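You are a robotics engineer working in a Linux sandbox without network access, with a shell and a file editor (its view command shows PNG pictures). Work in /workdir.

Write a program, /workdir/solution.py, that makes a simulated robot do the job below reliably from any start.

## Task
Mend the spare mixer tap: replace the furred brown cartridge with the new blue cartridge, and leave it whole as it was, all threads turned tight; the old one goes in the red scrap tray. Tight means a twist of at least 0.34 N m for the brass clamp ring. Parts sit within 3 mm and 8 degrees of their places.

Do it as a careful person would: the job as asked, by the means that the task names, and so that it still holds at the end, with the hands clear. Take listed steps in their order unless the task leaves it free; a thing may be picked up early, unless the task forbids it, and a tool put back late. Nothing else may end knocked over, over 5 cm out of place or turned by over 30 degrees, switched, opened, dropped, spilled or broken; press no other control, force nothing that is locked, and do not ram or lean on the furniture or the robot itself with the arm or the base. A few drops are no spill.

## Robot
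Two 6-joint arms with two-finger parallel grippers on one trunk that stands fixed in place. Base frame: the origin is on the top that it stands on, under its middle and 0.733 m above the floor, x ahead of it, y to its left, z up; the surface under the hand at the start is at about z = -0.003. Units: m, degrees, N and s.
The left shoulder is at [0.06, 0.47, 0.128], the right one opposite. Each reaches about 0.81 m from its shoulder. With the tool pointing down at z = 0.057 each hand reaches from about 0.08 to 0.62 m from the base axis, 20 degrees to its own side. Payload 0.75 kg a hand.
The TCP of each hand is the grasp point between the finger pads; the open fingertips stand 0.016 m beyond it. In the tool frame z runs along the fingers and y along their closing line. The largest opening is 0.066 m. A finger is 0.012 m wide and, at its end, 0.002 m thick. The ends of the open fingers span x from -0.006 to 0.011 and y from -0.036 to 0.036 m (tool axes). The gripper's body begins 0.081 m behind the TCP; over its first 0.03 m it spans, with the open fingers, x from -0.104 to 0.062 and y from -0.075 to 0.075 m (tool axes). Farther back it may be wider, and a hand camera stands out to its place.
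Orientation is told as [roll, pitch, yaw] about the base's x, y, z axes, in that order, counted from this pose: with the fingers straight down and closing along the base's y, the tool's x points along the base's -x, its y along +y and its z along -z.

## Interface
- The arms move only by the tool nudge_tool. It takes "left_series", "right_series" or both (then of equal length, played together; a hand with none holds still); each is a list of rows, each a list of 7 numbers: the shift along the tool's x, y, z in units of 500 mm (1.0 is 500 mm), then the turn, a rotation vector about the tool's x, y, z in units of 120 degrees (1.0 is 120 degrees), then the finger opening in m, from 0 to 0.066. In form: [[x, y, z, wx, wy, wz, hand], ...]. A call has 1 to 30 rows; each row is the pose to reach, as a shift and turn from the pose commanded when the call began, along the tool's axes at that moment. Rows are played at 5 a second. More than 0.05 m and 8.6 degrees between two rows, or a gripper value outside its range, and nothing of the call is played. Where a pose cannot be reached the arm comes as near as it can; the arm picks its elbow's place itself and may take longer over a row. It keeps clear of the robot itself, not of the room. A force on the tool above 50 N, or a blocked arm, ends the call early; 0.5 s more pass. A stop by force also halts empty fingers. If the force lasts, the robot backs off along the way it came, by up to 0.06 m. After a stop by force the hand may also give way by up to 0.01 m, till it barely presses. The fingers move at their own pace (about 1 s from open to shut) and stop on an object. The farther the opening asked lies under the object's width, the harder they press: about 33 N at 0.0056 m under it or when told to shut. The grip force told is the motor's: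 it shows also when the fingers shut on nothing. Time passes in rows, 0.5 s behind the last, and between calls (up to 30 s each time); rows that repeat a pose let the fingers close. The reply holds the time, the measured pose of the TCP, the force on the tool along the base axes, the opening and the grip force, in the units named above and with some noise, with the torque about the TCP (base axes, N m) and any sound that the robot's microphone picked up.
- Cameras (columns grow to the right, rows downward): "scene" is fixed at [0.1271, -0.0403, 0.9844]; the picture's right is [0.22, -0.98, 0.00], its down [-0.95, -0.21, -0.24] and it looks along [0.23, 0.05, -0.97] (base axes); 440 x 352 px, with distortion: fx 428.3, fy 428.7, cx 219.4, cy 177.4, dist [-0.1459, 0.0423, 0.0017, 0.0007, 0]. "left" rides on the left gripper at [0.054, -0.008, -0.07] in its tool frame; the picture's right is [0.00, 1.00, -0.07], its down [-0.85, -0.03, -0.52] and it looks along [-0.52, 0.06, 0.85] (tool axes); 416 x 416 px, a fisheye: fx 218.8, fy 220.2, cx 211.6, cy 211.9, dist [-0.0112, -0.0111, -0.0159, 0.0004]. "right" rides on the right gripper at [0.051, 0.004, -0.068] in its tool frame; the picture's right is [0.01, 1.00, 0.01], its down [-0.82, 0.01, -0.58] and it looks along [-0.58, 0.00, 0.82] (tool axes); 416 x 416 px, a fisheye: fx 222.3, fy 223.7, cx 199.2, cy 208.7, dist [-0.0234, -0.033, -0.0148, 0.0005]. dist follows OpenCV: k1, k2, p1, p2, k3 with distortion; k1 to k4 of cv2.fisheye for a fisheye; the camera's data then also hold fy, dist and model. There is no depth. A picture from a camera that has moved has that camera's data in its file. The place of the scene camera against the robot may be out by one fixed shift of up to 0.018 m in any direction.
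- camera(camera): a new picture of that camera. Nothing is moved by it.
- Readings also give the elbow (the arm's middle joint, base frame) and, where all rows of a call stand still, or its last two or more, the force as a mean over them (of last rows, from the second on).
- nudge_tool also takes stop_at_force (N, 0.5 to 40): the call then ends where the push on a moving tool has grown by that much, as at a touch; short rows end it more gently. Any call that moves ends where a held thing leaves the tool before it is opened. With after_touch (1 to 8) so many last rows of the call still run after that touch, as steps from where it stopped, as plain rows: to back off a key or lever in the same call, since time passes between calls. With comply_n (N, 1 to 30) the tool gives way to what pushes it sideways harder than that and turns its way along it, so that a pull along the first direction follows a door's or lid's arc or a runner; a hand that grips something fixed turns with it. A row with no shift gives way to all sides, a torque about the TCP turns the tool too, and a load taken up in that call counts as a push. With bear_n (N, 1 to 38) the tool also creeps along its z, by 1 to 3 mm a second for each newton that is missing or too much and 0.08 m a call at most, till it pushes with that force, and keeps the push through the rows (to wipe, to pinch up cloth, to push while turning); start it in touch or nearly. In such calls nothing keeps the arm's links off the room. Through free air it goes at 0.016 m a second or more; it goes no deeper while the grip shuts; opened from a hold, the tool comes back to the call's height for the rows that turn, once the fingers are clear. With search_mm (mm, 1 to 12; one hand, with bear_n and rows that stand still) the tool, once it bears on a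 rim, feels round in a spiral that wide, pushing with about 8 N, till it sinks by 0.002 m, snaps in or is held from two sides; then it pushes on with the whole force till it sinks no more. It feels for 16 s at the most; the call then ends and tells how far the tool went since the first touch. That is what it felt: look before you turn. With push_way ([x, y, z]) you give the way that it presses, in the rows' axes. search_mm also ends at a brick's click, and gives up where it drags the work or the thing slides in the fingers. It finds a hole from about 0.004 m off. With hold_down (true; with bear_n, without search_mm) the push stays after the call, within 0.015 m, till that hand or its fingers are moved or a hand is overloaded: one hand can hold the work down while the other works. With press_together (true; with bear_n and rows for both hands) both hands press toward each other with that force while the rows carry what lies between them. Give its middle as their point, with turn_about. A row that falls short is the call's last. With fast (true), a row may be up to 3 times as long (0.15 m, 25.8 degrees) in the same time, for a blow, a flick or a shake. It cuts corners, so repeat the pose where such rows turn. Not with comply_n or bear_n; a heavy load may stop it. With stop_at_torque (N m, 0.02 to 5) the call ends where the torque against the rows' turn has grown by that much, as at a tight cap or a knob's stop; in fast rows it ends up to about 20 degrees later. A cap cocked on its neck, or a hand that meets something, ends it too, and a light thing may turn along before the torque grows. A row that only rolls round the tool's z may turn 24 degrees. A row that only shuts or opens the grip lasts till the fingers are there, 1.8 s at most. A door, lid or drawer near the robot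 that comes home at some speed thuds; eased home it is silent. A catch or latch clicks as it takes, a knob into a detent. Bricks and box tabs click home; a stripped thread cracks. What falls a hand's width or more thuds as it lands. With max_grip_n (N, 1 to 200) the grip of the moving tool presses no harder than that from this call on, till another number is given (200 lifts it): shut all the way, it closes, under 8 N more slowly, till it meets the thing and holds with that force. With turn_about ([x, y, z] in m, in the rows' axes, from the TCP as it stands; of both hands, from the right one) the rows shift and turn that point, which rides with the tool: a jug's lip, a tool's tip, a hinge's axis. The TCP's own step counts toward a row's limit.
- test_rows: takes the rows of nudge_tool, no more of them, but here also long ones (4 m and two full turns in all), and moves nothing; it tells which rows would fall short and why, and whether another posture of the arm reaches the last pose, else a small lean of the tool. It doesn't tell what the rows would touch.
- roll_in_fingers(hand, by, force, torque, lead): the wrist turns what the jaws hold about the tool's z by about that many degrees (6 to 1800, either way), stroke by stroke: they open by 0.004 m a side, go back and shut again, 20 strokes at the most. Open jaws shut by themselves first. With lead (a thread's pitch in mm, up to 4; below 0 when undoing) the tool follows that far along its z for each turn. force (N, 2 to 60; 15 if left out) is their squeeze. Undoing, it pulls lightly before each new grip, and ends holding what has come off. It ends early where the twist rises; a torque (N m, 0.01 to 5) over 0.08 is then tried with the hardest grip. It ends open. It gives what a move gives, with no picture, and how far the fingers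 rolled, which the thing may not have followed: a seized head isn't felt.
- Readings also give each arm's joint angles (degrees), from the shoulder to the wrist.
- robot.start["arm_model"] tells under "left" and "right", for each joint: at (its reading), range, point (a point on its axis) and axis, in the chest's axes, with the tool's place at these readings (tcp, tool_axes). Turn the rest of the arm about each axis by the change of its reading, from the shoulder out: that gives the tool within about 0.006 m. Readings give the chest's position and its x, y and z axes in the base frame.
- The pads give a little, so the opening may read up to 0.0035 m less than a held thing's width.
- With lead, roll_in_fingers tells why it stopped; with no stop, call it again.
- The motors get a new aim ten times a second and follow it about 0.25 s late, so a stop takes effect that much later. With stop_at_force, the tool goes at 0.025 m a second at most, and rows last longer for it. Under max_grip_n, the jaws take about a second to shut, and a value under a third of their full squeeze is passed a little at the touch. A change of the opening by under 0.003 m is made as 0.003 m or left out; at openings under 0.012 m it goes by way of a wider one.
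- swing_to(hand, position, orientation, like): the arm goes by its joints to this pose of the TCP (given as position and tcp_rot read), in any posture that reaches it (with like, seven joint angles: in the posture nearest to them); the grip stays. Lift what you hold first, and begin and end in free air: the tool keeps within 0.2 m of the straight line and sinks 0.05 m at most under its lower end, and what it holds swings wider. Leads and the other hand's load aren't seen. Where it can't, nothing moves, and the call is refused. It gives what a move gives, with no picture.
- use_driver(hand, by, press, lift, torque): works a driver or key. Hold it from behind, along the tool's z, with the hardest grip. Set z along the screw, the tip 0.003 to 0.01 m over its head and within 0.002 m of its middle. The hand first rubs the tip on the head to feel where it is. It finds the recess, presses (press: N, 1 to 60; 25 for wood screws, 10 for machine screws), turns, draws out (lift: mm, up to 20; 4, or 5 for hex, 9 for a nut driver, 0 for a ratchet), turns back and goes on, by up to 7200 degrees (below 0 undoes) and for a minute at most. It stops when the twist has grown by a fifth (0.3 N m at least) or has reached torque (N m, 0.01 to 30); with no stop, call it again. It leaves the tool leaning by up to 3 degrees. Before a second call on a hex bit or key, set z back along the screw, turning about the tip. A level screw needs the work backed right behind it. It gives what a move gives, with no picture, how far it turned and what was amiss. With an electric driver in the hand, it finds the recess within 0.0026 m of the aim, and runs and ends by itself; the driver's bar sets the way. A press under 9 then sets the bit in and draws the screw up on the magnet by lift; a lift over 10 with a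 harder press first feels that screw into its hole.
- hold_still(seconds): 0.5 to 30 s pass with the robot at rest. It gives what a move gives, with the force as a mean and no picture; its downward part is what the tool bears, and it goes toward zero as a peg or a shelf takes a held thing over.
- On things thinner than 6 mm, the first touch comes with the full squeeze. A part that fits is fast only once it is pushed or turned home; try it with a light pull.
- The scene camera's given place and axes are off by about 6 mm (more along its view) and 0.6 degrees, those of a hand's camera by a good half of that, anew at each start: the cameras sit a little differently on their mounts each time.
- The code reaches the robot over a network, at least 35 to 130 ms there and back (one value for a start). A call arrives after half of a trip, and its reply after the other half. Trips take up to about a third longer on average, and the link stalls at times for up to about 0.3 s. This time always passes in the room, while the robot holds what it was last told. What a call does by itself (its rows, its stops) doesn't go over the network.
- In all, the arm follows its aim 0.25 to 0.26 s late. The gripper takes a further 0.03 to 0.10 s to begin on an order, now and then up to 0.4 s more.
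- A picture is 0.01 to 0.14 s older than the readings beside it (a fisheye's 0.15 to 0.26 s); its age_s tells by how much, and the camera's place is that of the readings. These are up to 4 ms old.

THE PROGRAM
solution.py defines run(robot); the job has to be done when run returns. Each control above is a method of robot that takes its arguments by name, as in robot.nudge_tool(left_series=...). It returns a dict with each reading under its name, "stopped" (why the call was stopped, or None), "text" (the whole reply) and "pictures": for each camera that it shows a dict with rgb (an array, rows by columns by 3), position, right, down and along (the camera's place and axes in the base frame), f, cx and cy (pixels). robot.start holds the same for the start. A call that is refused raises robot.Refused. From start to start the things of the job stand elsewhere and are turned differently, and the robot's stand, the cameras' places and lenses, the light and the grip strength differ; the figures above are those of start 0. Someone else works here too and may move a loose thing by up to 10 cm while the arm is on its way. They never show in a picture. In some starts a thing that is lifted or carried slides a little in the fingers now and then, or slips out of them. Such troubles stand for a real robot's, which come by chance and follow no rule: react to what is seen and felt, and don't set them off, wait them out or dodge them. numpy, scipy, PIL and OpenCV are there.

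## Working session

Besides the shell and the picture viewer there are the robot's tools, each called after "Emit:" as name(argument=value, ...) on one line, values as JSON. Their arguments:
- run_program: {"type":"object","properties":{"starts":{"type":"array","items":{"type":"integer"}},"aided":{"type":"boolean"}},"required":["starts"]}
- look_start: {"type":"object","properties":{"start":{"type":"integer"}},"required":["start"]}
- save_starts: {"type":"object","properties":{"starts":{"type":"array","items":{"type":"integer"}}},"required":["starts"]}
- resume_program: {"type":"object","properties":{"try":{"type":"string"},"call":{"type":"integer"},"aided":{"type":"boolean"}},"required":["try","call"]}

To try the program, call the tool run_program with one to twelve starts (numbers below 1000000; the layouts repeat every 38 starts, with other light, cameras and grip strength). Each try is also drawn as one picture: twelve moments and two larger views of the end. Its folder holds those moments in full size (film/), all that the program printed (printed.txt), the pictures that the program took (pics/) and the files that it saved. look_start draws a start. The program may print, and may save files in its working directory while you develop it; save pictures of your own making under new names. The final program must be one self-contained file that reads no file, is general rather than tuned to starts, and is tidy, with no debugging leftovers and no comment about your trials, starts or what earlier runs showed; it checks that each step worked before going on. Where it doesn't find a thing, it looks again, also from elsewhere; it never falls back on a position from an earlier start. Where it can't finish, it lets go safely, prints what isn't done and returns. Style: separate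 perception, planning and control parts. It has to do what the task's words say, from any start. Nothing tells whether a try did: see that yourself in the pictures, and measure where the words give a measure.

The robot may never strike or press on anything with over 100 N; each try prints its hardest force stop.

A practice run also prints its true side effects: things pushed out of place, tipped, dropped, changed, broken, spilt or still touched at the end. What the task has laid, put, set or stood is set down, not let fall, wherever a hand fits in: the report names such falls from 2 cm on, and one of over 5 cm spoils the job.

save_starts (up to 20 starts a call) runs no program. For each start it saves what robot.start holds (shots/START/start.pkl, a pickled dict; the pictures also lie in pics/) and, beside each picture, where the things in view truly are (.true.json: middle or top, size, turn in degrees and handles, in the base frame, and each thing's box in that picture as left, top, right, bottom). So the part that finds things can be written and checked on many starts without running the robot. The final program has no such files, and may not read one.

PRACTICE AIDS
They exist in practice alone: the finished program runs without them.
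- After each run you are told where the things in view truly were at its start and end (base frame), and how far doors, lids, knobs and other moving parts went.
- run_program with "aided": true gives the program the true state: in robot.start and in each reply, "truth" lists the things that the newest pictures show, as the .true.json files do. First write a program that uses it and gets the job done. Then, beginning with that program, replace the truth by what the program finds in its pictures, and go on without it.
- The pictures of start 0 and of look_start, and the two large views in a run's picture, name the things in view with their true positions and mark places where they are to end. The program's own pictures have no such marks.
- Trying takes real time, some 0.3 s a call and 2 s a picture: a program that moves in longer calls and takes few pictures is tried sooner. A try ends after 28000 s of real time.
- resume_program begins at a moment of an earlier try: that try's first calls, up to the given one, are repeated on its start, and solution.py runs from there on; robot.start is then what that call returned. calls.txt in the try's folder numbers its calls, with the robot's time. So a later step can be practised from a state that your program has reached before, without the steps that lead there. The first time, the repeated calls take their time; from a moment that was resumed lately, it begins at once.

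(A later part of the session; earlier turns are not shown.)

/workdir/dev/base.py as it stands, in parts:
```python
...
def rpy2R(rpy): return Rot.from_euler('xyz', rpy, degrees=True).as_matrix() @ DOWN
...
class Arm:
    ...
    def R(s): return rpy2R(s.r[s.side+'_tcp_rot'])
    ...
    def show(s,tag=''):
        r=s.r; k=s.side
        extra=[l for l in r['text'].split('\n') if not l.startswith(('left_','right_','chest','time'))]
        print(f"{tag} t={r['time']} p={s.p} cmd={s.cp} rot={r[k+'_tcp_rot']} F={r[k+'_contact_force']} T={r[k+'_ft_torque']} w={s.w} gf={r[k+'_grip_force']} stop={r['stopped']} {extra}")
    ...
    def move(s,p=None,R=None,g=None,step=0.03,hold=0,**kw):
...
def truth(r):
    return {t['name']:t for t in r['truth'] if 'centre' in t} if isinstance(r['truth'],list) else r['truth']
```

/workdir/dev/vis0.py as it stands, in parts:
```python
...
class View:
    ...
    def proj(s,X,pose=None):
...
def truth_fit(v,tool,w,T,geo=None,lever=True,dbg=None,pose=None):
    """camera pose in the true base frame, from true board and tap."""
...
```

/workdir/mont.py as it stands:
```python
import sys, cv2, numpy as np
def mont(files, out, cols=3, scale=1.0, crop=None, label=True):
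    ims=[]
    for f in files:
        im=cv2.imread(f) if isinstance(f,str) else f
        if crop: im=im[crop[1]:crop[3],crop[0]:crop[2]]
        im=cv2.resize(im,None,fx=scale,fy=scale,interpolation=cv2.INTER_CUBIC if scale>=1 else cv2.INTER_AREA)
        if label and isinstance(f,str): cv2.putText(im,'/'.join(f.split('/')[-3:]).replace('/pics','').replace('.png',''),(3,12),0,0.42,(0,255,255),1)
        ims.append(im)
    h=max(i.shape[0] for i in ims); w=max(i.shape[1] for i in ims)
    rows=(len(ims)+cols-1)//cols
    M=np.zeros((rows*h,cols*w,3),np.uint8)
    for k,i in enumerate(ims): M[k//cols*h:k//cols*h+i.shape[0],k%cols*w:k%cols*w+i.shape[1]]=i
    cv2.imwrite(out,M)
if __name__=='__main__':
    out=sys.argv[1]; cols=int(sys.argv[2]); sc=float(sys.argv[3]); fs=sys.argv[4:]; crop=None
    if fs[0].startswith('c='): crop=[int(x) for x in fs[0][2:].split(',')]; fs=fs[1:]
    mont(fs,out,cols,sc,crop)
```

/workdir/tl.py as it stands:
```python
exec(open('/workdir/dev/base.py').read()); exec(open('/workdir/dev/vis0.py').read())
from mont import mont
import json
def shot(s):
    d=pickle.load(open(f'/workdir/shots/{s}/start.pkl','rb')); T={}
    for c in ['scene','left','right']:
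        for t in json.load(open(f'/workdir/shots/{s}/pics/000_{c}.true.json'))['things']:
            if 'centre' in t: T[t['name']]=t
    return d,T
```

View /workdir/v/a.png

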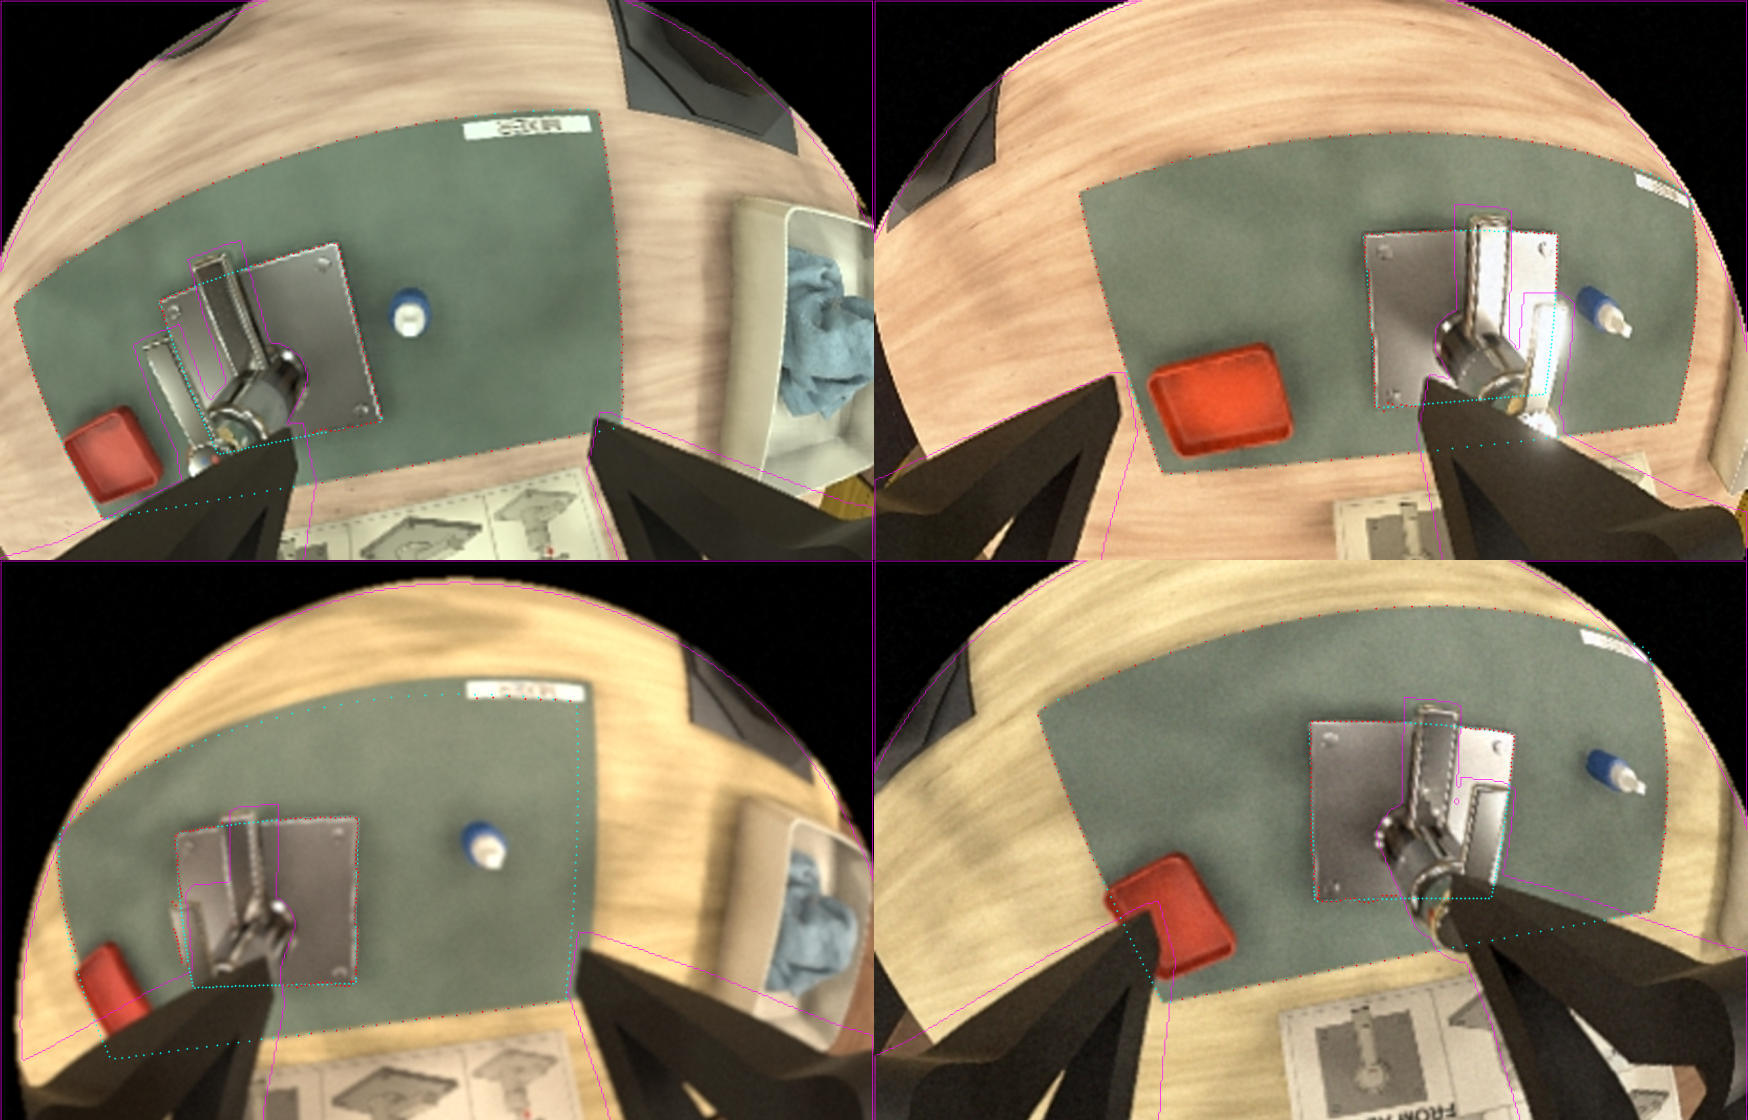

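```bash
cd /workdir; cat > t2.py <<'E'
from tl import *
ims=[]
for s,c in [(0,'left'),(0,'right'),(3,'left'),(10,'right')]:
    d,T=shot(s); v=View(d['pictures'][c]); R,p=rpy2R(d[c+'_tcp_rot']),np.array(d[c+'_position'])
    for sg in (-1,1):
        u=v.proj(p+R@[0,sg*0.033,0.005]).round().astype(int)
        im=(255*(v.rgb[u[1]-50:u[1]+50,u[0]-50:u[0]+50,::-1]/255)**0.5).astype(np.uint8); K=4
        im=cv2.resize(im,None,fx=K,fy=K,interpolation=cv2.INTER_CUBIC)
        for X in ([0.006,sg*.033,.016],[-0.006,sg*.033,.016],[0,sg*.033,0]):
            q=(v.proj(p+R@X)-u+50)*K+1.5; cv2.circle(im,tuple(q.round().astype(int)),2,(0,0,255),-1)
        ims.append(im)
mont(ims,'v/a.png',4,1)
M=[]
for s in range(40):
    d,T=shot(s)
    for c in ['left','right']:
        v=View(d['pictures'][c]); R,p=rpy2R(d[c+'_tcp_rot']),np.array(d[c+'_position']); M.append(np.r_[R.T@(v.p-p),R.T@v.R[:,2],R.T@v.R[:,0]])
M=np.array(M); print(M.mean(0),M.min(0),M.max(0),sep='\n')
E
python3 t2.py
```

```text
[ 0.0516 -0.0007 -0.0719 -0.5701  0.0026  0.8185 -0.0014  0.9956 -0.004 ]
[ 0.0458 -0.009  -0.0755 -0.6443 -0.1045  0.7647 -0.1507  0.9865 -0.1006]
[ 0.057   0.0084 -0.068  -0.5006  0.1015  0.8652  0.1637  0.9999  0.1104]
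```

View /workdir/v/a.png

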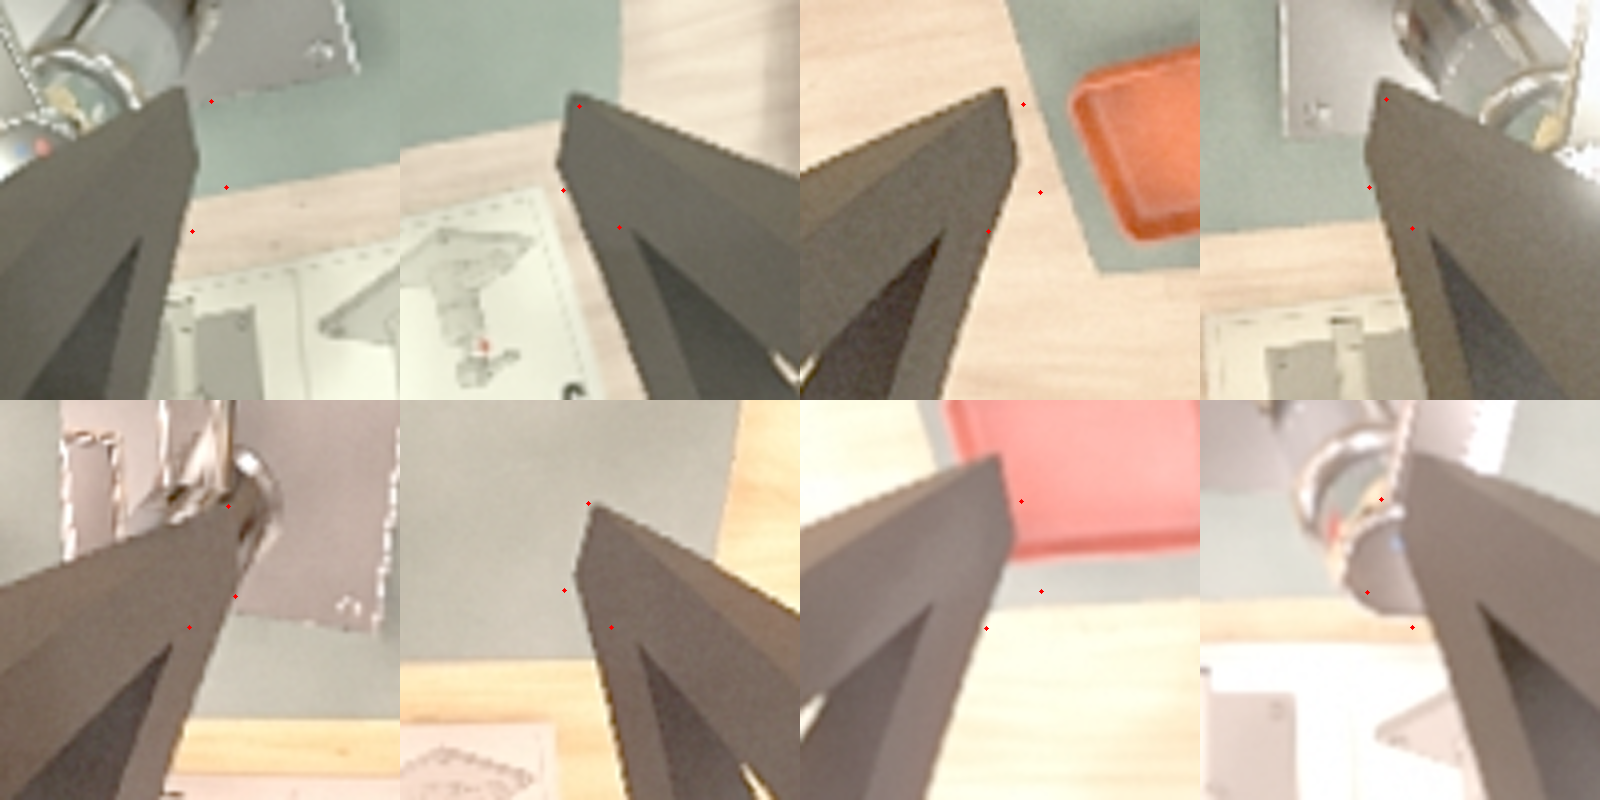

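```bash
cd /workdir; cat > dev/kin.py <<'E'
class Kin:
    J=[0,1,3,4,5,6]
    def __init__(s,start,side):
        m=start['arm_model'][side]; C=np.array(start['chest axes']).T; o=np.array(start['chest position'])
        s.q0=np.radians(m['at'])[s.J]; s.lim=np.radians(m['range'])[s.J]
        s.pt=np.array(m['point'])[s.J]@C.T+o; a=np.array(m['axis'])[s.J]@C.T; s.ax=a/np.linalg.norm(a,axis=1,keepdims=True)
        s.tcp=C@m['tcp']+o; s.tool=Rot.from_matrix(C@np.array(m['tool_axes']).T).as_matrix()
    def fk(s,q,jac=False):
        R=np.eye(3); t=np.zeros(3); A=[];P=[]
        for Ri,a,p in zip(Rot.from_rotvec(s.ax*(q-s.q0)[:,None]).as_matrix(),s.ax,s.pt):
            A.append(R@a); P.append(R@p+t); t=t+R@(p-Ri@p); R=R@Ri
        p=R@s.tcp+t; R=R@s.tool
        if jac: A=np.array(A); return R,p,np.vstack([np.cross(A,p-np.array(P)).T,A.T])
        return R,p
    def ik(s,R,p,q=None):
        q=(s.q0 if q is None else q).copy()
        for _ in range(60):
            Rq,pq,J=s.fk(q,True); e=np.r_[p-pq,Rot.from_matrix(R@Rq.T).as_rotvec()]
            if np.abs(e).max()<1e-6: return q
            d=np.linalg.solve(J.T@J+1e-6*np.eye(6),J.T@e); q=np.clip(q+d*min(1,0.3/np.abs(d).max()),s.lim[:,0],s.lim[:,1])
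        return None
E
cat > dev/e2.py <<'E'
def run(robot):
    T=truth(robot.start); tap=np.array(T['chrome cover']['centre']); tap[2]=0
    A={k:Arm(robot,k) for k in('left','right')}; D=[]
    side='left' if tap[1]>0 else 'right'
    def rec(a,tag,pic=True):
        r=dict(a.r); p=robot.camera(camera=a.side)['pictures'][a.side] if pic else None
        D.append(dict(tag=tag,side=a.side,r=r,pic=p,cp=a.cp.copy(),cR=a.cR.copy()))
    for k,a in A.items():
        sg=1 if k=='left' else -1
        p=[tap[0]-0.05,tap[1]+sg*0.25,0.25]
        a.r=robot.swing_to(hand=k,position=p,orientation=[0,0,0]); a.cp=np.array(p); a.cR=rpy2R([0,0,0]); a.show('swing')
        for g in (0.066,0.04,0.015):
            a.move(g=g,hold=1); rec(a,'finger')
        a.move(g=0.066)
    a=A[side]; sg=1 if side=='left' else -1
    c=tap+[-0.02,sg*0.03,0.2]
    for y in (0,-45,-90,-135,-90,-45,0,45,0):
        a.move(c,rpy2R([0,0,sg*y]),hold=1); rec(a,'roll')
    for d in ([0.0,sg*0.02,0],[0,0,0],[-0.02,0,0],[0,0,0],[0,0,0.02],[0,0,0],[0,sg*0.05,0],[0,sg*0.07,-0.06],[0,sg*0.07,0.04],[-0.08,sg*0.15,0]):
        a.move(c+d,hold=1); rec(a,'shift')
    for y in ([8,0,0],[0,0,0],[0,8,0],[0,0,0],[0,-8,0],[0,0,0]):
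        a.move(c+[-0.03,sg*0.03,0],rpy2R(y),hold=1); rec(a,'tilt')
    a.move(c)
    for ax in range(3):
        for st in [1]*10+[-1]*20+[1]*10:
            d=np.zeros(3); d[ax]=st*0.001; a.move(a.cp+d); rec(a,'step',False)
    pickle.dump((robot.start,D),open('d.pkl','wb'))
E
cat dev/base.py dev/e2.py > solution.py
```

```text
(no output)
```

Emit:
run_program(starts=[0,2,4,6,9,10], aided=true)

```text
start 0: the program ran to its end; ended at 146 s after 187 calls; force stops 0; side effects: none; picture: runs/004_start0/film.png
truly, at the start (base frame, m): new blue cartridge middle [0.331, 0.169, 0.041], turned -8.0 degrees; chrome cover middle [0.375, 0.047, 0.105], turned -85.0 degrees; tap lever middle [0.343, 0.045, 0.146], turned -85.0 degrees; red scrap tray top [0.425, -0.164, 0.011], turned 101.0 degrees; spare mixer tap middle [0.344, 0.045, 0.053], turned -85.0 degrees; red scrap tray middle [0.425, -0.164, 0.019], turned 101.0 degrees; mixer work board middle [0.345, 0.045, 0.002], turned -85.0 degrees; mixer tap leaflet middle [0.62, 0.137, 0.12], turned -82.0 degrees
truly, at the end (base frame, m): new blue cartridge middle [0.331, 0.169, 0.041], turned -8.0 degrees; chrome cover middle [0.375, 0.047, 0.105], turned -85.0 degrees; tap lever middle [0.343, 0.045, 0.146], turned -85.0 degrees; red scrap tray top [0.425, -0.164, 0.011], turned 101.0 degrees; spare mixer tap middle [0.344, 0.045, 0.053], turned -85.0 degrees; mixer work board middle [0.345, 0.045, 0.002], turned -85.0 degrees; red scrap tray middle [0.425, -0.164, 0.019], turned 101.0 degrees; mixer tap leaflet middle [0.62, 0.137, 0.12], turned -82.0 degrees
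swing t=1.3 p=[0.3263 0.2939 0.2425] cmd=[0.325 0.297 0.25 ] rot=[1.0, 1.4, -0.1] F=[11.4, -8.6, 7.6] T=[0.15, 0.38, 0.03] w=0.0659 gf=0.2 stop=None []
swing t=8.0 p=[ 0.3271 -0.1987  0.2373] cmd=[ 0.325 -0.203  0.25 ] rot=[-1.5, 1.3, -0.1] F=[12.4, 14.3, 6.9] T=[-0.21, 0.22, -0.02] w=0.0659 gf=0.0 stop=None []

start 2: the program ran to its end; ended at 155 s after 187 calls; force stops 0; side effects: none; picture: runs/004_start2/film.png
truly, at the start (base frame, m): new blue cartridge middle [0.305, 0.251, 0.038], turned 81.0 degrees; chrome cover middle [0.327, 0.063, 0.102], turned -89.0 degrees; tap lever middle [0.295, 0.062, 0.144], turned -89.0 degrees; red scrap tray top [0.329, -0.144, 0.008], turned 82.0 degrees; spare mixer tap middle [0.296, 0.062, 0.05], turned -89.0 degrees; mixer work board middle [0.288, 0.07, -0.001], turned -99.0 degrees; mixer tap leaflet middle [0.572, -0.003, 0.129], turned -98.0 degrees; red scrap tray middle [0.329, -0.144, 0.015], turned 82.0 degrees
truly, at the end (base frame, m): new blue cartridge middle [0.305, 0.251, 0.038], turned 81.0 degrees; chrome cover middle [0.327, 0.063, 0.102], turned -89.0 degrees; tap lever middle [0.295, 0.062, 0.144], turned -89.0 degrees; red scrap tray top [0.329, -0.144, 0.008], turned 82.0 degrees; spare mixer tap middle [0.296, 0.062, 0.05], turned -89.0 degrees; mixer work board middle [0.288, 0.07, -0.001], turned -99.0 degrees; red scrap tray middle [0.329, -0.144, 0.015], turned 82.0 degrees; mixer tap leaflet middle [0.572, -0.003, 0.129], turned -98.0 degrees
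swing t=1.5 p=[0.2791 0.3103 0.244 ] cmd=[0.277 0.313 0.25 ] rot=[0.9, 1.2, 0.0] F=[9.5, -8.0, 6.5] T=[0.15, 0.33, 0.02] w=0.0659 gf=0.0 stop=None []
swing t=8.8 p=[ 0.2757 -0.191   0.2457] cmd=[ 0.277 -0.187  0.25 ] rot=[-0.7, 0.7, 0.1] F=[-9.2, -11.5, -7.3] T=[-0.21, 0.28, 0.04] w=0.0659 gf=0.1 stop=None []

start 4: the program ran to its end; ended at 149 s after 187 calls; force stops 0; side effects: none; picture: runs/004_start4/film.png
truly, at the start (base frame, m): new blue cartridge middle [0.447, 0.139, 0.042], turned 73.0 degrees; chrome cover middle [0.312, -0.012, 0.109], turned -115.0 degrees; tap lever middle [0.281, 0.003, 0.153], turned -115.0 degrees; red scrap tray top [0.279, -0.259, 0.009], turned 84.0 degrees; spare mixer tap middle [0.283, 0.002, 0.054], turned -115.0 degrees; mixer work board middle [0.27, -0.021, 0.002], turned -104.0 degrees; red scrap tray middle [0.279, -0.259, 0.016], turned 84.0 degrees; mixer tap leaflet middle [0.558, -0.064, 0.132], turned -101.0 degrees
truly, at the end (base frame, m): new blue cartridge middle [0.447, 0.139, 0.042], turned 73.0 degrees; chrome cover middle [0.312, -0.012, 0.109], turned -115.0 degrees; tap lever middle [0.281, 0.003, 0.153], turned -115.0 degrees; red scrap tray top [0.279, -0.259, 0.009], turned 84.0 degrees; spare mixer tap middle [0.283, 0.002, 0.054], turned -115.0 degrees; mixer work board middle [0.27, -0.021, 0.002], turned -104.0 degrees; red scrap tray middle [0.279, -0.259, 0.016], turned 84.0 degrees; mixer tap leaflet middle [0.558, -0.064, 0.132], turned -101.0 degrees; blue pyjama top middle [0.472, 0.504, 0.033], its own corners (two of the hem, then the upper outer ends) [[0.458, 0.426, 0.003], [0.467, 0.498, 0.003], [0.58, 0.528, 0.002], [0.385, 0.469, 0.002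]], the middle of its top edge [0.515, 0.58, 0.006], 21% lying open; pyjama basket middle [0.481, 0.499, 0.038], turned -14.0 degrees
swing t=1.9 p=[0.2631 0.2347 0.2409] cmd=[0.262 0.238 0.25 ] rot=[1.3, 1.2, 0.1] F=[8.6, -10.2, 5.1] T=[0.23, 0.35, 0.05] w=0.066 gf=0.1 stop=None []
swing t=9.7 p=[ 0.2633 -0.2586  0.2423] cmd=[ 0.262 -0.262  0.25 ] rot=[-1.2, 1.2, -0.2] F=[8.7, 9.9, 7.7] T=[-0.22, 0.37, -0.01] w=0.066 gf=0.0 stop=None []

start 6: the program ran to its end; ended at 146 s after 187 calls; force stops 0; side effects: none; picture: runs/004_start6/film.png
truly, at the start (base frame, m): new blue cartridge middle [0.443, 0.14, 0.037], turned -10.0 degrees; chrome cover middle [0.335, 0.003, 0.104], turned -93.0 degrees; tap lever middle [0.301, 0.004, 0.147], turned -93.0 degrees; red scrap tray top [0.373, -0.23, 0.004], turned 115.0 degrees; spare mixer tap middle [0.303, 0.004, 0.049], turned -93.0 degrees; mixer work board middle [0.306, -0.008, -0.004], turned -90.0 degrees; red scrap tray middle [0.373, -0.23, 0.011], turned 115.0 degrees; mixer tap leaflet middle [0.581, -0.019, 0.116], turned -89.0 degrees
truly, at the end (base frame, m): new blue cartridge middle [0.443, 0.14, 0.037], turned -10.0 degrees; chrome cover middle [0.335, 0.003, 0.104], turned -93.0 degrees; tap lever middle [0.301, 0.004, 0.147], turned -93.0 degrees; red scrap tray top [0.373, -0.23, 0.004], turned 115.0 degrees; spare mixer tap middle [0.303, 0.004, 0.049], turned -93.0 degrees; mixer work board middle [0.306, -0.008, -0.004], turned -90.0 degrees; red scrap tray middle [0.373, -0.23, 0.011], turned 115.0 degrees; mixer tap leaflet middle [0.581, -0.019, 0.116], turned -89.0 degrees
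swing t=1.4 p=[0.2866 0.2495 0.242 ] cmd=[0.285 0.253 0.25 ] rot=[1.2, 1.2, 0.0] F=[9.3, -9.0, 6.2] T=[0.25, 0.22, 0.0] w=0.0659 gf=0.1 stop=None []
swing t=8.2 p=[ 0.2866 -0.2441  0.2407] cmd=[ 0.285 -0.247  0.25 ] rot=[-1.5, 1.2, -0.2] F=[10.0, 10.7, 5.8] T=[-0.31, 0.17, -0.04] w=0.0659 gf=0.0 stop=None []

start 9: the program ran to its end; ended at 146 s after 187 calls; force stops 0; side effects: none; picture: runs/004_start9/film.png
truly, at the start (base frame, m): new blue cartridge middle [0.43, 0.238, 0.034], turned 172.0 degrees; chrome cover middle [0.318, 0.02, 0.1], turned -105.0 degrees; tap lever middle [0.286, 0.028, 0.141], turned -105.0 degrees; red scrap tray top [0.375, -0.163, 0.004], turned -80.0 degrees; spare mixer tap middle [0.287, 0.028, 0.046], turned -105.0 degrees; red scrap tray middle [0.375, -0.163, 0.011], turned -80.0 degrees; mixer work board middle [0.289, 0.05, -0.005], turned -88.0 degrees; mixer tap leaflet middle [0.582, 0.017, 0.119], turned -84.0 degrees
truly, at the end (base frame, m): new blue cartridge middle [0.43, 0.238, 0.034], turned 172.0 degrees; chrome cover middle [0.318, 0.02, 0.1], turned -105.0 degrees; tap lever middle [0.286, 0.028, 0.141], turned -105.0 degrees; red scrap tray top [0.375, -0.163, 0.004], turned -80.0 degrees; spare mixer tap middle [0.287, 0.028, 0.046], turned -105.0 degrees; mixer work board middle [0.289, 0.05, -0.005], turned -88.0 degrees; red scrap tray middle [0.375, -0.163, 0.011], turned -80.0 degrees; mixer tap leaflet middle [0.582, 0.017, 0.119], turned -84.0 degrees
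swing t=1.5 p=[0.2697 0.267  0.2422] cmd=[0.268 0.27  0.25 ] rot=[1.1, 1.0, 0.0] F=[9.5, -10.3, 6.2] T=[0.18, 0.26, 0.03] w=0.0659 gf=0.0 stop=None []
swing t=8.3 p=[ 0.2696 -0.2267  0.2404] cmd=[ 0.268 -0.23   0.25 ] rot=[-1.3, 1.0, 0.0] F=[8.3, 10.5, 6.4] T=[-0.23, 0.2, -0.03] w=0.0659 gf=0.0 stop=None []

start 10: the program ran to its end; ended at 145 s after 187 calls; force stops 0; side effects: none; picture: runs/004_start10/film.png
truly, at the start (base frame, m): new blue cartridge middle [0.287, 0.196, 0.042], turned -64.0 degrees; chrome cover middle [0.356, -0.021, 0.107], turned -88.0 degrees; tap lever middle [0.323, -0.022, 0.148], turned -88.0 degrees; red scrap tray top [0.411, -0.227, 0.011], turned 97.0 degrees; spare mixer tap middle [0.324, -0.022, 0.054], turned -88.0 degrees; mixer work board middle [0.323, -0.004, 0.003], turned -83.0 degrees; red scrap tray middle [0.411, -0.227, 0.018], turned 97.0 degrees; mixer tap leaflet middle [0.601, 0.078, 0.141], turned -85.0 degrees
truly, at the end (base frame, m): new blue cartridge middle [0.287, 0.196, 0.042], turned -64.0 degrees; chrome cover middle [0.356, -0.021, 0.107], turned -88.0 degrees; tap lever middle [0.323, -0.022, 0.148], turned -88.0 degrees; red scrap tray top [0.411, -0.227, 0.011], turned 97.0 degrees; spare mixer tap middle [0.324, -0.022, 0.054], turned -88.0 degrees; mixer work board middle [0.323, -0.004, 0.003], turned -83.0 degrees; red scrap tray middle [0.411, -0.227, 0.018], turned 97.0 degrees; mixer tap leaflet middle [0.601, 0.078, 0.141], turned -85.0 degrees; blue pyjama top middle [0.327, 0.559, 0.035], its own corners (two of the hem, then the upper outer ends) [[0.341, 0.481, 0.004], [0.324, 0.552, 0.004], [0.419, 0.62, 0.004], [0.257, 0.495, 0.004]], the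 middle of its top edge [0.34, 0.645, 0.008], 21% lying open; pyjama basket middle [0.336, 0.557, 0.04], turned 7.0 degrees
swing t=1.4 p=[0.3082 0.2258 0.2389] cmd=[0.306 0.229 0.25 ] rot=[1.6, 1.6, 0.1] F=[11.2, -11.4, 5.5] T=[0.33, 0.24, 0.03] w=0.0661 gf=0.1 stop=None []
swing t=8.4 p=[ 0.3078 -0.2676  0.2418] cmd=[ 0.306 -0.271  0.25 ] rot=[-1.0, 1.5, 0.0] F=[9.7, 8.8, 5.7] T=[-0.06, 0.24, -0.04] w=0.0661 gf=0.1 stop=None []
```

```bash
cd /workdir; echo "exec(open('/workdir/dev/kin.py').read())" >> tl.py; python3 -c "import matplotlib; print(matplotlib.__version__)"; cat > t3.py <<'E'
from tl import *
GEO=[0.0564,-0.0972,0.082,0.008]
for s in [0,4]:
    st,D=pickle.load(open(f'runs/004_start{s}/d.pkl','rb')); T=shot(s)[1]
    side=D[-1]['side']; K=Kin(st,side); prev=None; print('start',s,side)
    for e in D:
        if e['side']!=side or e['pic'] is None: continue
        r=e['r']; tool=(rpy2R(r[side+'_tcp_rot']),np.array(r[side+'_position'])); qr=np.radians(r[side+'_joint angles'])[K.J]
        q=K.ik(*tool,qr); qc=K.ik(e['cR'],e['cp'],qr)
        v=View(e['pic']); 
        p0=None if prev is None else (prev[0]@v.R,v.p+prev[1])
        f=truth_fit(v,tool,r[side+'_gripper_width'],T,geo=GEO,pose=p0)
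        R,p=f['pose']; dR=R@v.R.T; tcp=p+dR@(tool[1]-v.p); prev=(dR,p-v.p)
        qt=K.ik(dR@tool[0],tcp,qr)
        print(e['tag'][:4],int(f['n'][0]),int(f['n'][1]),round(f['mad'],2),'q-qr',np.abs(np.degrees(q-qr)).max().round(1),'cmd-q',np.degrees(qc-q).round(2) if qc is not None else None,'true-q',np.degrees(qt-q).round(2),'rot',Rot.from_matrix(dR).as_rotvec(degrees=True).round(1),'tcp',((tcp-tool[1])*1000).round(1))
E
python3 t3.py
```

```text
start 0 left
fing 111 74 0.09 q-qr 0.1 cmd-q [-0.27 -1.59  0.14  0.01 -0.35 -0.16] true-q [-0.67 -0.89  0.97  0.82 -0.6  -5.33] rot [-1.1  0.1 -4.7] tcp [-1.9  2.3 -0. ]
fing 112 82 0.11 q-qr 0.0 cmd-q [ 0.05 -1.5   0.04 -0.15 -0.23  0.16] true-q [-0.92 -0.88  1.1   1.05 -0.75 -5.5 ] rot [-1.3  0.1 -4.6] tcp [-1.6  2.7 -0.8]
fing 107 82 0.09 q-qr 0.1 cmd-q [ 0.02 -1.56  0.04  0.16 -0.26  0.14] true-q [-0.89 -1.02  1.25  1.03 -0.86 -5.46] rot [-1.3  0.1 -4.6] tcp [-1.9  2.8 -0.8]
roll 71 93 0.09 q-qr 0.1 cmd-q [ 0.2  -0.58 -0.16 -0.12 -0.1   0.19] true-q [-0.35 -1.49  2.46  0.99 -1.54 -5.08] rot [-1.1  0.4 -4.8] tcp [-2.5  2.7 -0. ]
roll 81 71 0.1 q-qr 0.1 cmd-q [ 0.01 -0.63 -0.09 -0.11 -0.07 -0.  ] true-q [-0.9  -0.55  0.82  1.52 -0.67 -5.5 ] rot [-1.3  1.  -4.7] tcp [1.6 2.  0.5]
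roll 94 68 0.14 q-qr 0.2 cmd-q [-0.02 -0.65 -0.1  -0.07 -0.17 -0.44] true-q [-0.64 -0.7   1.24  1.34 -1.25 -5.22] rot [-1.5  0.6 -4.7] tcp [ 0.6  0.6 -0.4]
roll 107 72 0.14 q-qr 0.2 cmd-q [-0.04 -0.64 -0.1   0.05 -0.28 -0.33] true-q [-0.51 -0.4   0.76  1.43 -1.01 -5.17] rot [-1.5  0.8 -4.8] tcp [ 0.  -1.  -0.5]
roll 94 67 0.13 q-qr 0.1 cmd-q [ 0.02 -0.58 -0.41  0.02  0.13  0.02] true-q [-0.59 -0.67  1.1   1.2  -1.19 -5.31] rot [-1.4  0.5 -4.8] tcp [0.8 0.4 0.1]
roll 82 72 0.1 q-qr 0.1 cmd-q [-0.04 -0.57 -0.47  0.19  0.2   0.49] true-q [-0.97 -0.39  0.55  1.61 -0.52 -5.54] rot [-1.3  1.1 -4.7] tcp [2.  1.8 0.6]
roll 70 92 0.09 q-qr 0.1 cmd-q [-0.01 -0.59 -0.42 -0.02 -0.13  0.09] true-q [-0.34 -1.35  2.23  1.   -1.45 -5.27] rot [-1.2  0.5 -5. ] tcp [-2.3  2.2  0. ]
roll 119 67 0.11 q-qr 0.0 cmd-q [-0.04 -0.57 -0.45  0.05 -0.1   0.17] true-q [-0.2  -1.07  1.94  1.04 -1.1  -4.79] rot [-0.9  0.7 -4.7] tcp [-3.4  1.4 -0.9]
roll 70 93 0.09 q-qr 0.1 cmd-q [-0.02 -0.61 -0.38  0.12 -0.17 -0.1 ] true-q [-0.4  -1.36  2.23  1.01 -1.41 -5.02] rot [-1.1  0.5 -4.7] tcp [-2.1  2.5  0. ]
shif 74 80 0.11 q-qr 0.1 cmd-q [-0.02 -2.54  0.24  0.06 -0.2   0.01] true-q [-0.39 -1.2   1.9   1.   -1.28 -5.02] rot [-1.2  0.6 -4.6] tcp [-2.   2.2  0.2]
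shif 70 92 0.09 q-qr 0.1 cmd-q [ 0.09 -0.24 -0.95  0.02  0.33  0.2 ] true-q [-0.39 -1.38  2.3   1.04 -1.48 -5.06] rot [-1.1  0.5 -4.8] tcp [-2.3  2.5 -0.2]
shif 85 87 0.1 q-qr 0.2 cmd-q [ 0.22 -2.55  0.48  0.05 -0.59  0.35] true-q [-0.4  -1.22  2.    1.07 -1.34 -4.98] rot [-1.2  0.7 -4.6] tcp [-2.   2.2 -0.1]
shif 70 97 0.1 q-qr 0.1 cmd-q [-0.22 -0.31 -0.51  0.02 -0.04 -0.21] true-q [-0.38 -1.38  2.27  1.03 -1.41 -5.04] rot [-1.1  0.5 -4.7] tcp [-2.3  2.6 -0. ]
shif 109 106 0.12 q-qr 0.1 cmd-q [-0.22  0.12 -1.4   0.02  0.43 -0.21] true-q [-0.53 -1.67  3.17  1.14 -2.07 -5.14] rot [-1.2  0.6 -4.8] tcp [-1.8  3.3 -2.1]
shif 70 95 0.1 q-qr 0.1 cmd-q [-0.15 -0.77  0.13  0.12 -0.52 -0.03] true-q [-0.36 -1.35  2.17  1.01 -1.41 -5.04] rot [-1.2  0.5 -4.8] tcp [-2.2  2.2  0.3]
shif 84 78 0.13 q-qr 0.1 cmd-q [-0.41 -1.85 -0.03  0.08 -0.54 -0.39] true-q [-0.52 -1.33  1.93  1.11 -1.38 -5.15] rot [-1.5  0.5 -4.6] tcp [-2.   2.7  0.4]
shif 100 51 0.12 q-qr 0.1 cmd-q [-0.42 -2.25  0.44  0.09 -0.54 -0.32] true-q [-0.25 -1.2   2.11  0.6  -1.67 -4.8 ] rot [-1.1  0.  -4.4] tcp [-2.8  2.9 -1.5]
shif 81 92 0.12 q-qr 0.1 cmd-q [-0.17 -1.52 -0.51  0.04 -0.1  -0.15] true-q [-0.61 -1.39  2.23  1.11 -1.48 -5.27] rot [-1.4  0.5 -4.7] tcp [-2.   3.4 -0.9]
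shif 69 72 0.09 q-qr 0.1 cmd-q [-0.78 -1.44 -0.03  0.08 -0.31 -0.68] true-q [-0.37 -1.03  1.59  0.86 -1.21 -4.9 ] rot [-1.2  0.3 -4.4] tcp [-3.   2.1 -2.3]
tilt 92 75 0.12 q-qr 0.1 cmd-q [-0.1  -0.07 -1.04 -0.19  0.26 -0.23] true-q [-0.18 -1.25  2.29  0.81 -1.51 -4.81] rot [-0.9  1.1 -4.7] tcp [-3.2  2.4 -2.1]
tilt 92 83 0.12 q-qr 0.1 cmd-q [-0.4  -2.26  0.14  0.23 -0.43 -0.47] true-q [-0.28 -1.18  1.88  0.92 -1.3  -4.93] rot [-1.2  0.5 -4.6] tcp [-2.8  2.2 -0.5]
tilt 90 94 0.11 q-qr 0.1 cmd-q [-0.37 -0.39 -0.52  0.29  0.06 -0.33] true-q [-0.44 -1.36  2.14  0.95 -1.44 -5.13] rot [-1.9  0.4 -4.5] tcp [-2.2  2.8  0. ]
tilt 91 85 0.09 q-qr 0.1 cmd-q [-0.04 -2.65  0.66 -0.14 -0.71 -0.01] true-q [-0.48 -1.28  2.29  1.21 -1.64 -5.11] rot [-1.4  0.7 -4.6] tcp [-2.6  2.7 -1.8]
tilt 94 79 0.14 q-qr 0.1 cmd-q [ 0.2  -2.34  0.27 -0.32 -0.33  0.52] true-q [-0.29 -1.01  1.61  0.95 -0.96 -4.86] rot [-0.3  0.7 -4.6] tcp [-3.   2.6 -0.9]
tilt 91 91 0.12 q-qr 0.1 cmd-q [-0.24 -0.24 -0.81  0.33  0.42 -0.34] true-q [-0.34 -1.35  2.1   0.87 -1.46 -4.99] rot [-1.1  0.3 -4.6] tcp [-2.6  2.9 -0.5]
start 4 right
fing 96 66 0.11 q-qr 0.1 cmd-q [-0.26 -1.59  0.   -0.04 -0.1  -0.45] true-q [-1.3   2.18 -1.19 -2.43  2.85 -3.48] rot [-4.3  1.2  2.1] tcp [  9.5 -11.8  -4.3]
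fing 99 74 0.09 q-qr 0.1 cmd-q [-0.18 -1.63  0.05  0.03 -0.19 -0.37] true-q [-1.5   1.91 -0.65 -2.16  2.42 -3.42] rot [-4.   1.3  1.8] tcp [  8.9 -12.5  -5.8]
fing 96 80 0.09 q-qr 0.1 cmd-q [-0.01 -1.62  0.05 -0.1  -0.19 -0.2 ] true-q [-1.57  1.91 -0.64 -2.08  2.42 -3.49] rot [-4.   1.3  1.9] tcp [  8.9 -12.6  -5.9]
roll 77 74 0.09 q-qr 0.1 cmd-q [ 0.2  -0.24 -0.84 -0.1   0.22  0.29] true-q [-0.87  2.02 -2.39 -1.86  4.07 -2.78] rot [-4.1  0.3  1.7] tcp [  9.7 -10.8  -4.2]
roll 93 62 0.1 q-qr 0.1 cmd-q [ 0.11 -0.33 -0.71 -0.14  0.25 -0.2 ] true-q [-0.82  2.35 -2.71 -1.76  3.9  -2.81] rot [-3.9  0.3  1.8] tcp [10.  -8.8 -5.4]
roll 91 71 0.11 q-qr 0.1 cmd-q [ 0.05 -0.39 -0.57 -0.06  0.02 -0.16] true-q [-0.34  2.23 -2.57 -2.07  3.77 -2.32] rot [-4.  -0.   1.7] tcp [ 7.3 -7.4 -5.1]
roll 111 81 0.11 q-qr 0.1 cmd-q [ 0.04 -0.5  -0.47 -0.07  0.05 -0.17] true-q [-0.19  1.47 -1.07 -1.91  2.86 -2.02] rot [-3.8 -0.   1.6] tcp [ 4.7 -8.4 -6.5]
roll 91 72 0.12 q-qr 0.1 cmd-q [ 0.01 -0.49 -0.49  0.04  0.09  0.51] true-q [-0.32  2.18 -2.4  -2.08  3.62 -2.33] rot [-4.  -0.1  1.7] tcp [ 7.2 -7.4 -5.6]
roll 93 63 0.12 q-qr 0.1 cmd-q [-0.03 -0.53 -0.43  0.16  0.08  0.29] true-q [-0.81  2.22 -2.46 -1.78  3.72 -2.82] rot [-3.9  0.3  1.8] tcp [ 9.8 -9.  -5.7]
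roll 78 72 0.09 q-qr 0.2 cmd-q [-0.   -0.75 -0.13 -0.09 -0.2   0.29] true-q [-0.91  2.12 -2.51 -1.92  3.98 -3.87] rot [-4.   0.3  2.7] tcp [ 10.5 -10.4  -4.5]
roll 105 65 0.1 q-qr 0.1 cmd-q [-0.03 -0.69 -0.55  0.04  0.29  0.47] true-q [-0.88  1.63 -1.44 -1.84  3.57 -3.55] rot [-4.1  0.4  2.5] tcp [  9.  -12.2  -5.7]
roll 77 70 0.08 q-qr 0.1 cmd-q [-0.03 -0.66 -0.59  0.02  0.36 -0.32] true-q [-0.93  2.08 -2.45 -1.85  3.94 -3.62] rot [-4.   0.3  2.5] tcp [ 10.5 -10.5  -4.5]
shif 85 62 0.11 q-qr 0.1 cmd-q [-0.19 -2.37 -0.35 -0.06  0.17 -0.37] true-q [-1.    2.   -2.2  -1.81  3.86 -2.91] rot [-4.   0.5  1.8] tcp [ 10.4 -10.9  -4.3]
shif 77 73 0.08 q-qr 0.1 cmd-q [ 0.11  0.07 -1.34 -0.11  0.64  0.1 ] true-q [-0.92  2.18 -2.63 -1.83  4.16 -2.81] rot [-4.1  0.3  1.7] tcp [ 10.3 -10.4  -4.4]
shif 80 66 0.11 q-qr 0.1 cmd-q [ 0.16 -2.46 -0.2  -0.05  0.07  0.08] true-q [-1.05  1.92 -2.14 -1.83  3.84 -3.75] rot [-4.   0.3  2.6] tcp [ 11.2 -11.   -4.3]
shif 79 72 0.09 q-qr 0.1 cmd-q [-0.1   0.07 -1.65 -0.07  0.86 -0.2 ] true-q [-1.    2.04 -2.3  -1.82  3.88 -3.7 ] rot [-4.   0.3  2.5] tcp [ 10.8 -10.9  -4.9]
shif 76 84 0.08 q-qr 0.1 cmd-q [-0.12  0.02 -1.22 -0.03  0.62 -0.22] true-q [-0.96  1.96 -2.26 -1.87  3.85 -3.66] rot [-4.   0.3  2.3] tcp [ 10.4 -11.   -4.6]
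shif 77 72 0.09 q-qr 0.1 cmd-q [-0.09 -0.83  0.03 -0.06 -0.14 -0.2 ] true-q [-0.91  2.15 -2.62 -1.89  4.04 -3.78] rot [-4.   0.3  2.6] tcp [ 10.6 -10.3  -4.3]
shif 101 51 0.13 q-qr 0.0 cmd-q [-0.25 -2.07 -0.4  -0.03 -0.   -0.43] true-q [-0.89  2.02 -1.95 -2.06  3.65 -2.72] rot [-4.2  0.4  1.8] tcp [ 10.  -10.6  -4.8]
shif 84 26 0.1 q-qr 0.1 cmd-q [-0.12 -2.34 -0.09 -0.1  -0.01 -0.27] true-q [-0.63  2.11 -1.86 -2.39  3.57 -2.41] rot [-4.4  0.3  2.3] tcp [  8.8 -10.2  -5.6]
shif 87 81 0.08 q-qr 0.0 cmd-q [ 0.07 -1.87 -0.78 -0.06  0.35 -0.11] true-q [-1.2   1.74 -1.45 -1.8   3.27 -3.08] rot [-3.9  0.7  1.7] tcp [ 10.3 -11.8  -4.9]
shif 28 67 0.09 q-qr 0.1 cmd-q [ 0.01 -1.64  0.07 -0.07 -0.18 -0.07] true-q [-1.16  1.11  0.09 -2.33  2.07 -3.01] rot [-3.9 -0.2  2.2] tcp [  9.5 -12.7  -6. ]
tilt 113 79 0.11 q-qr 0.1 cmd-q [-0.    0.19 -1.33 -0.03 -0.01 -0.2 ] true-q [-0.81  2.03 -1.75 -2.01  3.64 -2.74] rot [-4.4 -0.1  2.2] tcp [ 9.6 -9.5 -7.2]
tilt 111 88 0.15 q-qr 0.1 cmd-q [ 0.2  -0.08 -1.01 -0.22  0.2   0.01] true-q [-0.79  2.   -1.86 -2.12  3.68 -2.71] rot [-4.3  0.   1.9] tcp [10.1 -9.8 -5.2]
tilt 89 99 0.1 q-qr 0.1 cmd-q [-0.24  0.22 -1.35  0.22  0.75 -0.38] true-q [-0.93  1.85 -1.76 -1.97  3.74 -2.85] rot [-3.9  0.3  2.2] tcp [  9.9 -11.1  -5. ]
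tilt 110 72 0.16 q-qr 0.1 cmd-q [ 0.17 -2.27 -0.2  -0.28 -0.03  0.5 ] true-q [-0.7   2.09 -2.04 -2.16  3.84 -2.5 ] rot [-4.4  0.1  1.8] tcp [ 9.6 -9.6 -5. ]
tilt 113 35 0.16 q-qr 0.1 cmd-q [ 0.17 -2.64  0.42 -0.15 -0.64  0.23] true-q [-0.9   1.75 -1.45 -2.15  3.19 -3.63] rot [-4.5 -0.3  2.4] tcp [ 11.3 -10.   -4.8]
tilt 110 86 0.13 q-qr 0.1 cmd-q [-0.2  -0.1  -0.77  0.32  0.25 -0.  ] true-q [-0.79  1.59 -1.09 -2.19  3.03 -2.65] rot [-4.1 -0.2  1.8] tcp [  9.9 -10.7  -6.1]Traceback (most recent call last):
  File "<string>", line 1, in <module>
    import matplotlib; print(matplotlib.__version__)
    ^^^^^^^^^^^^^^^^^
ModuleNotFoundError: No module named 'matplotlib'
```

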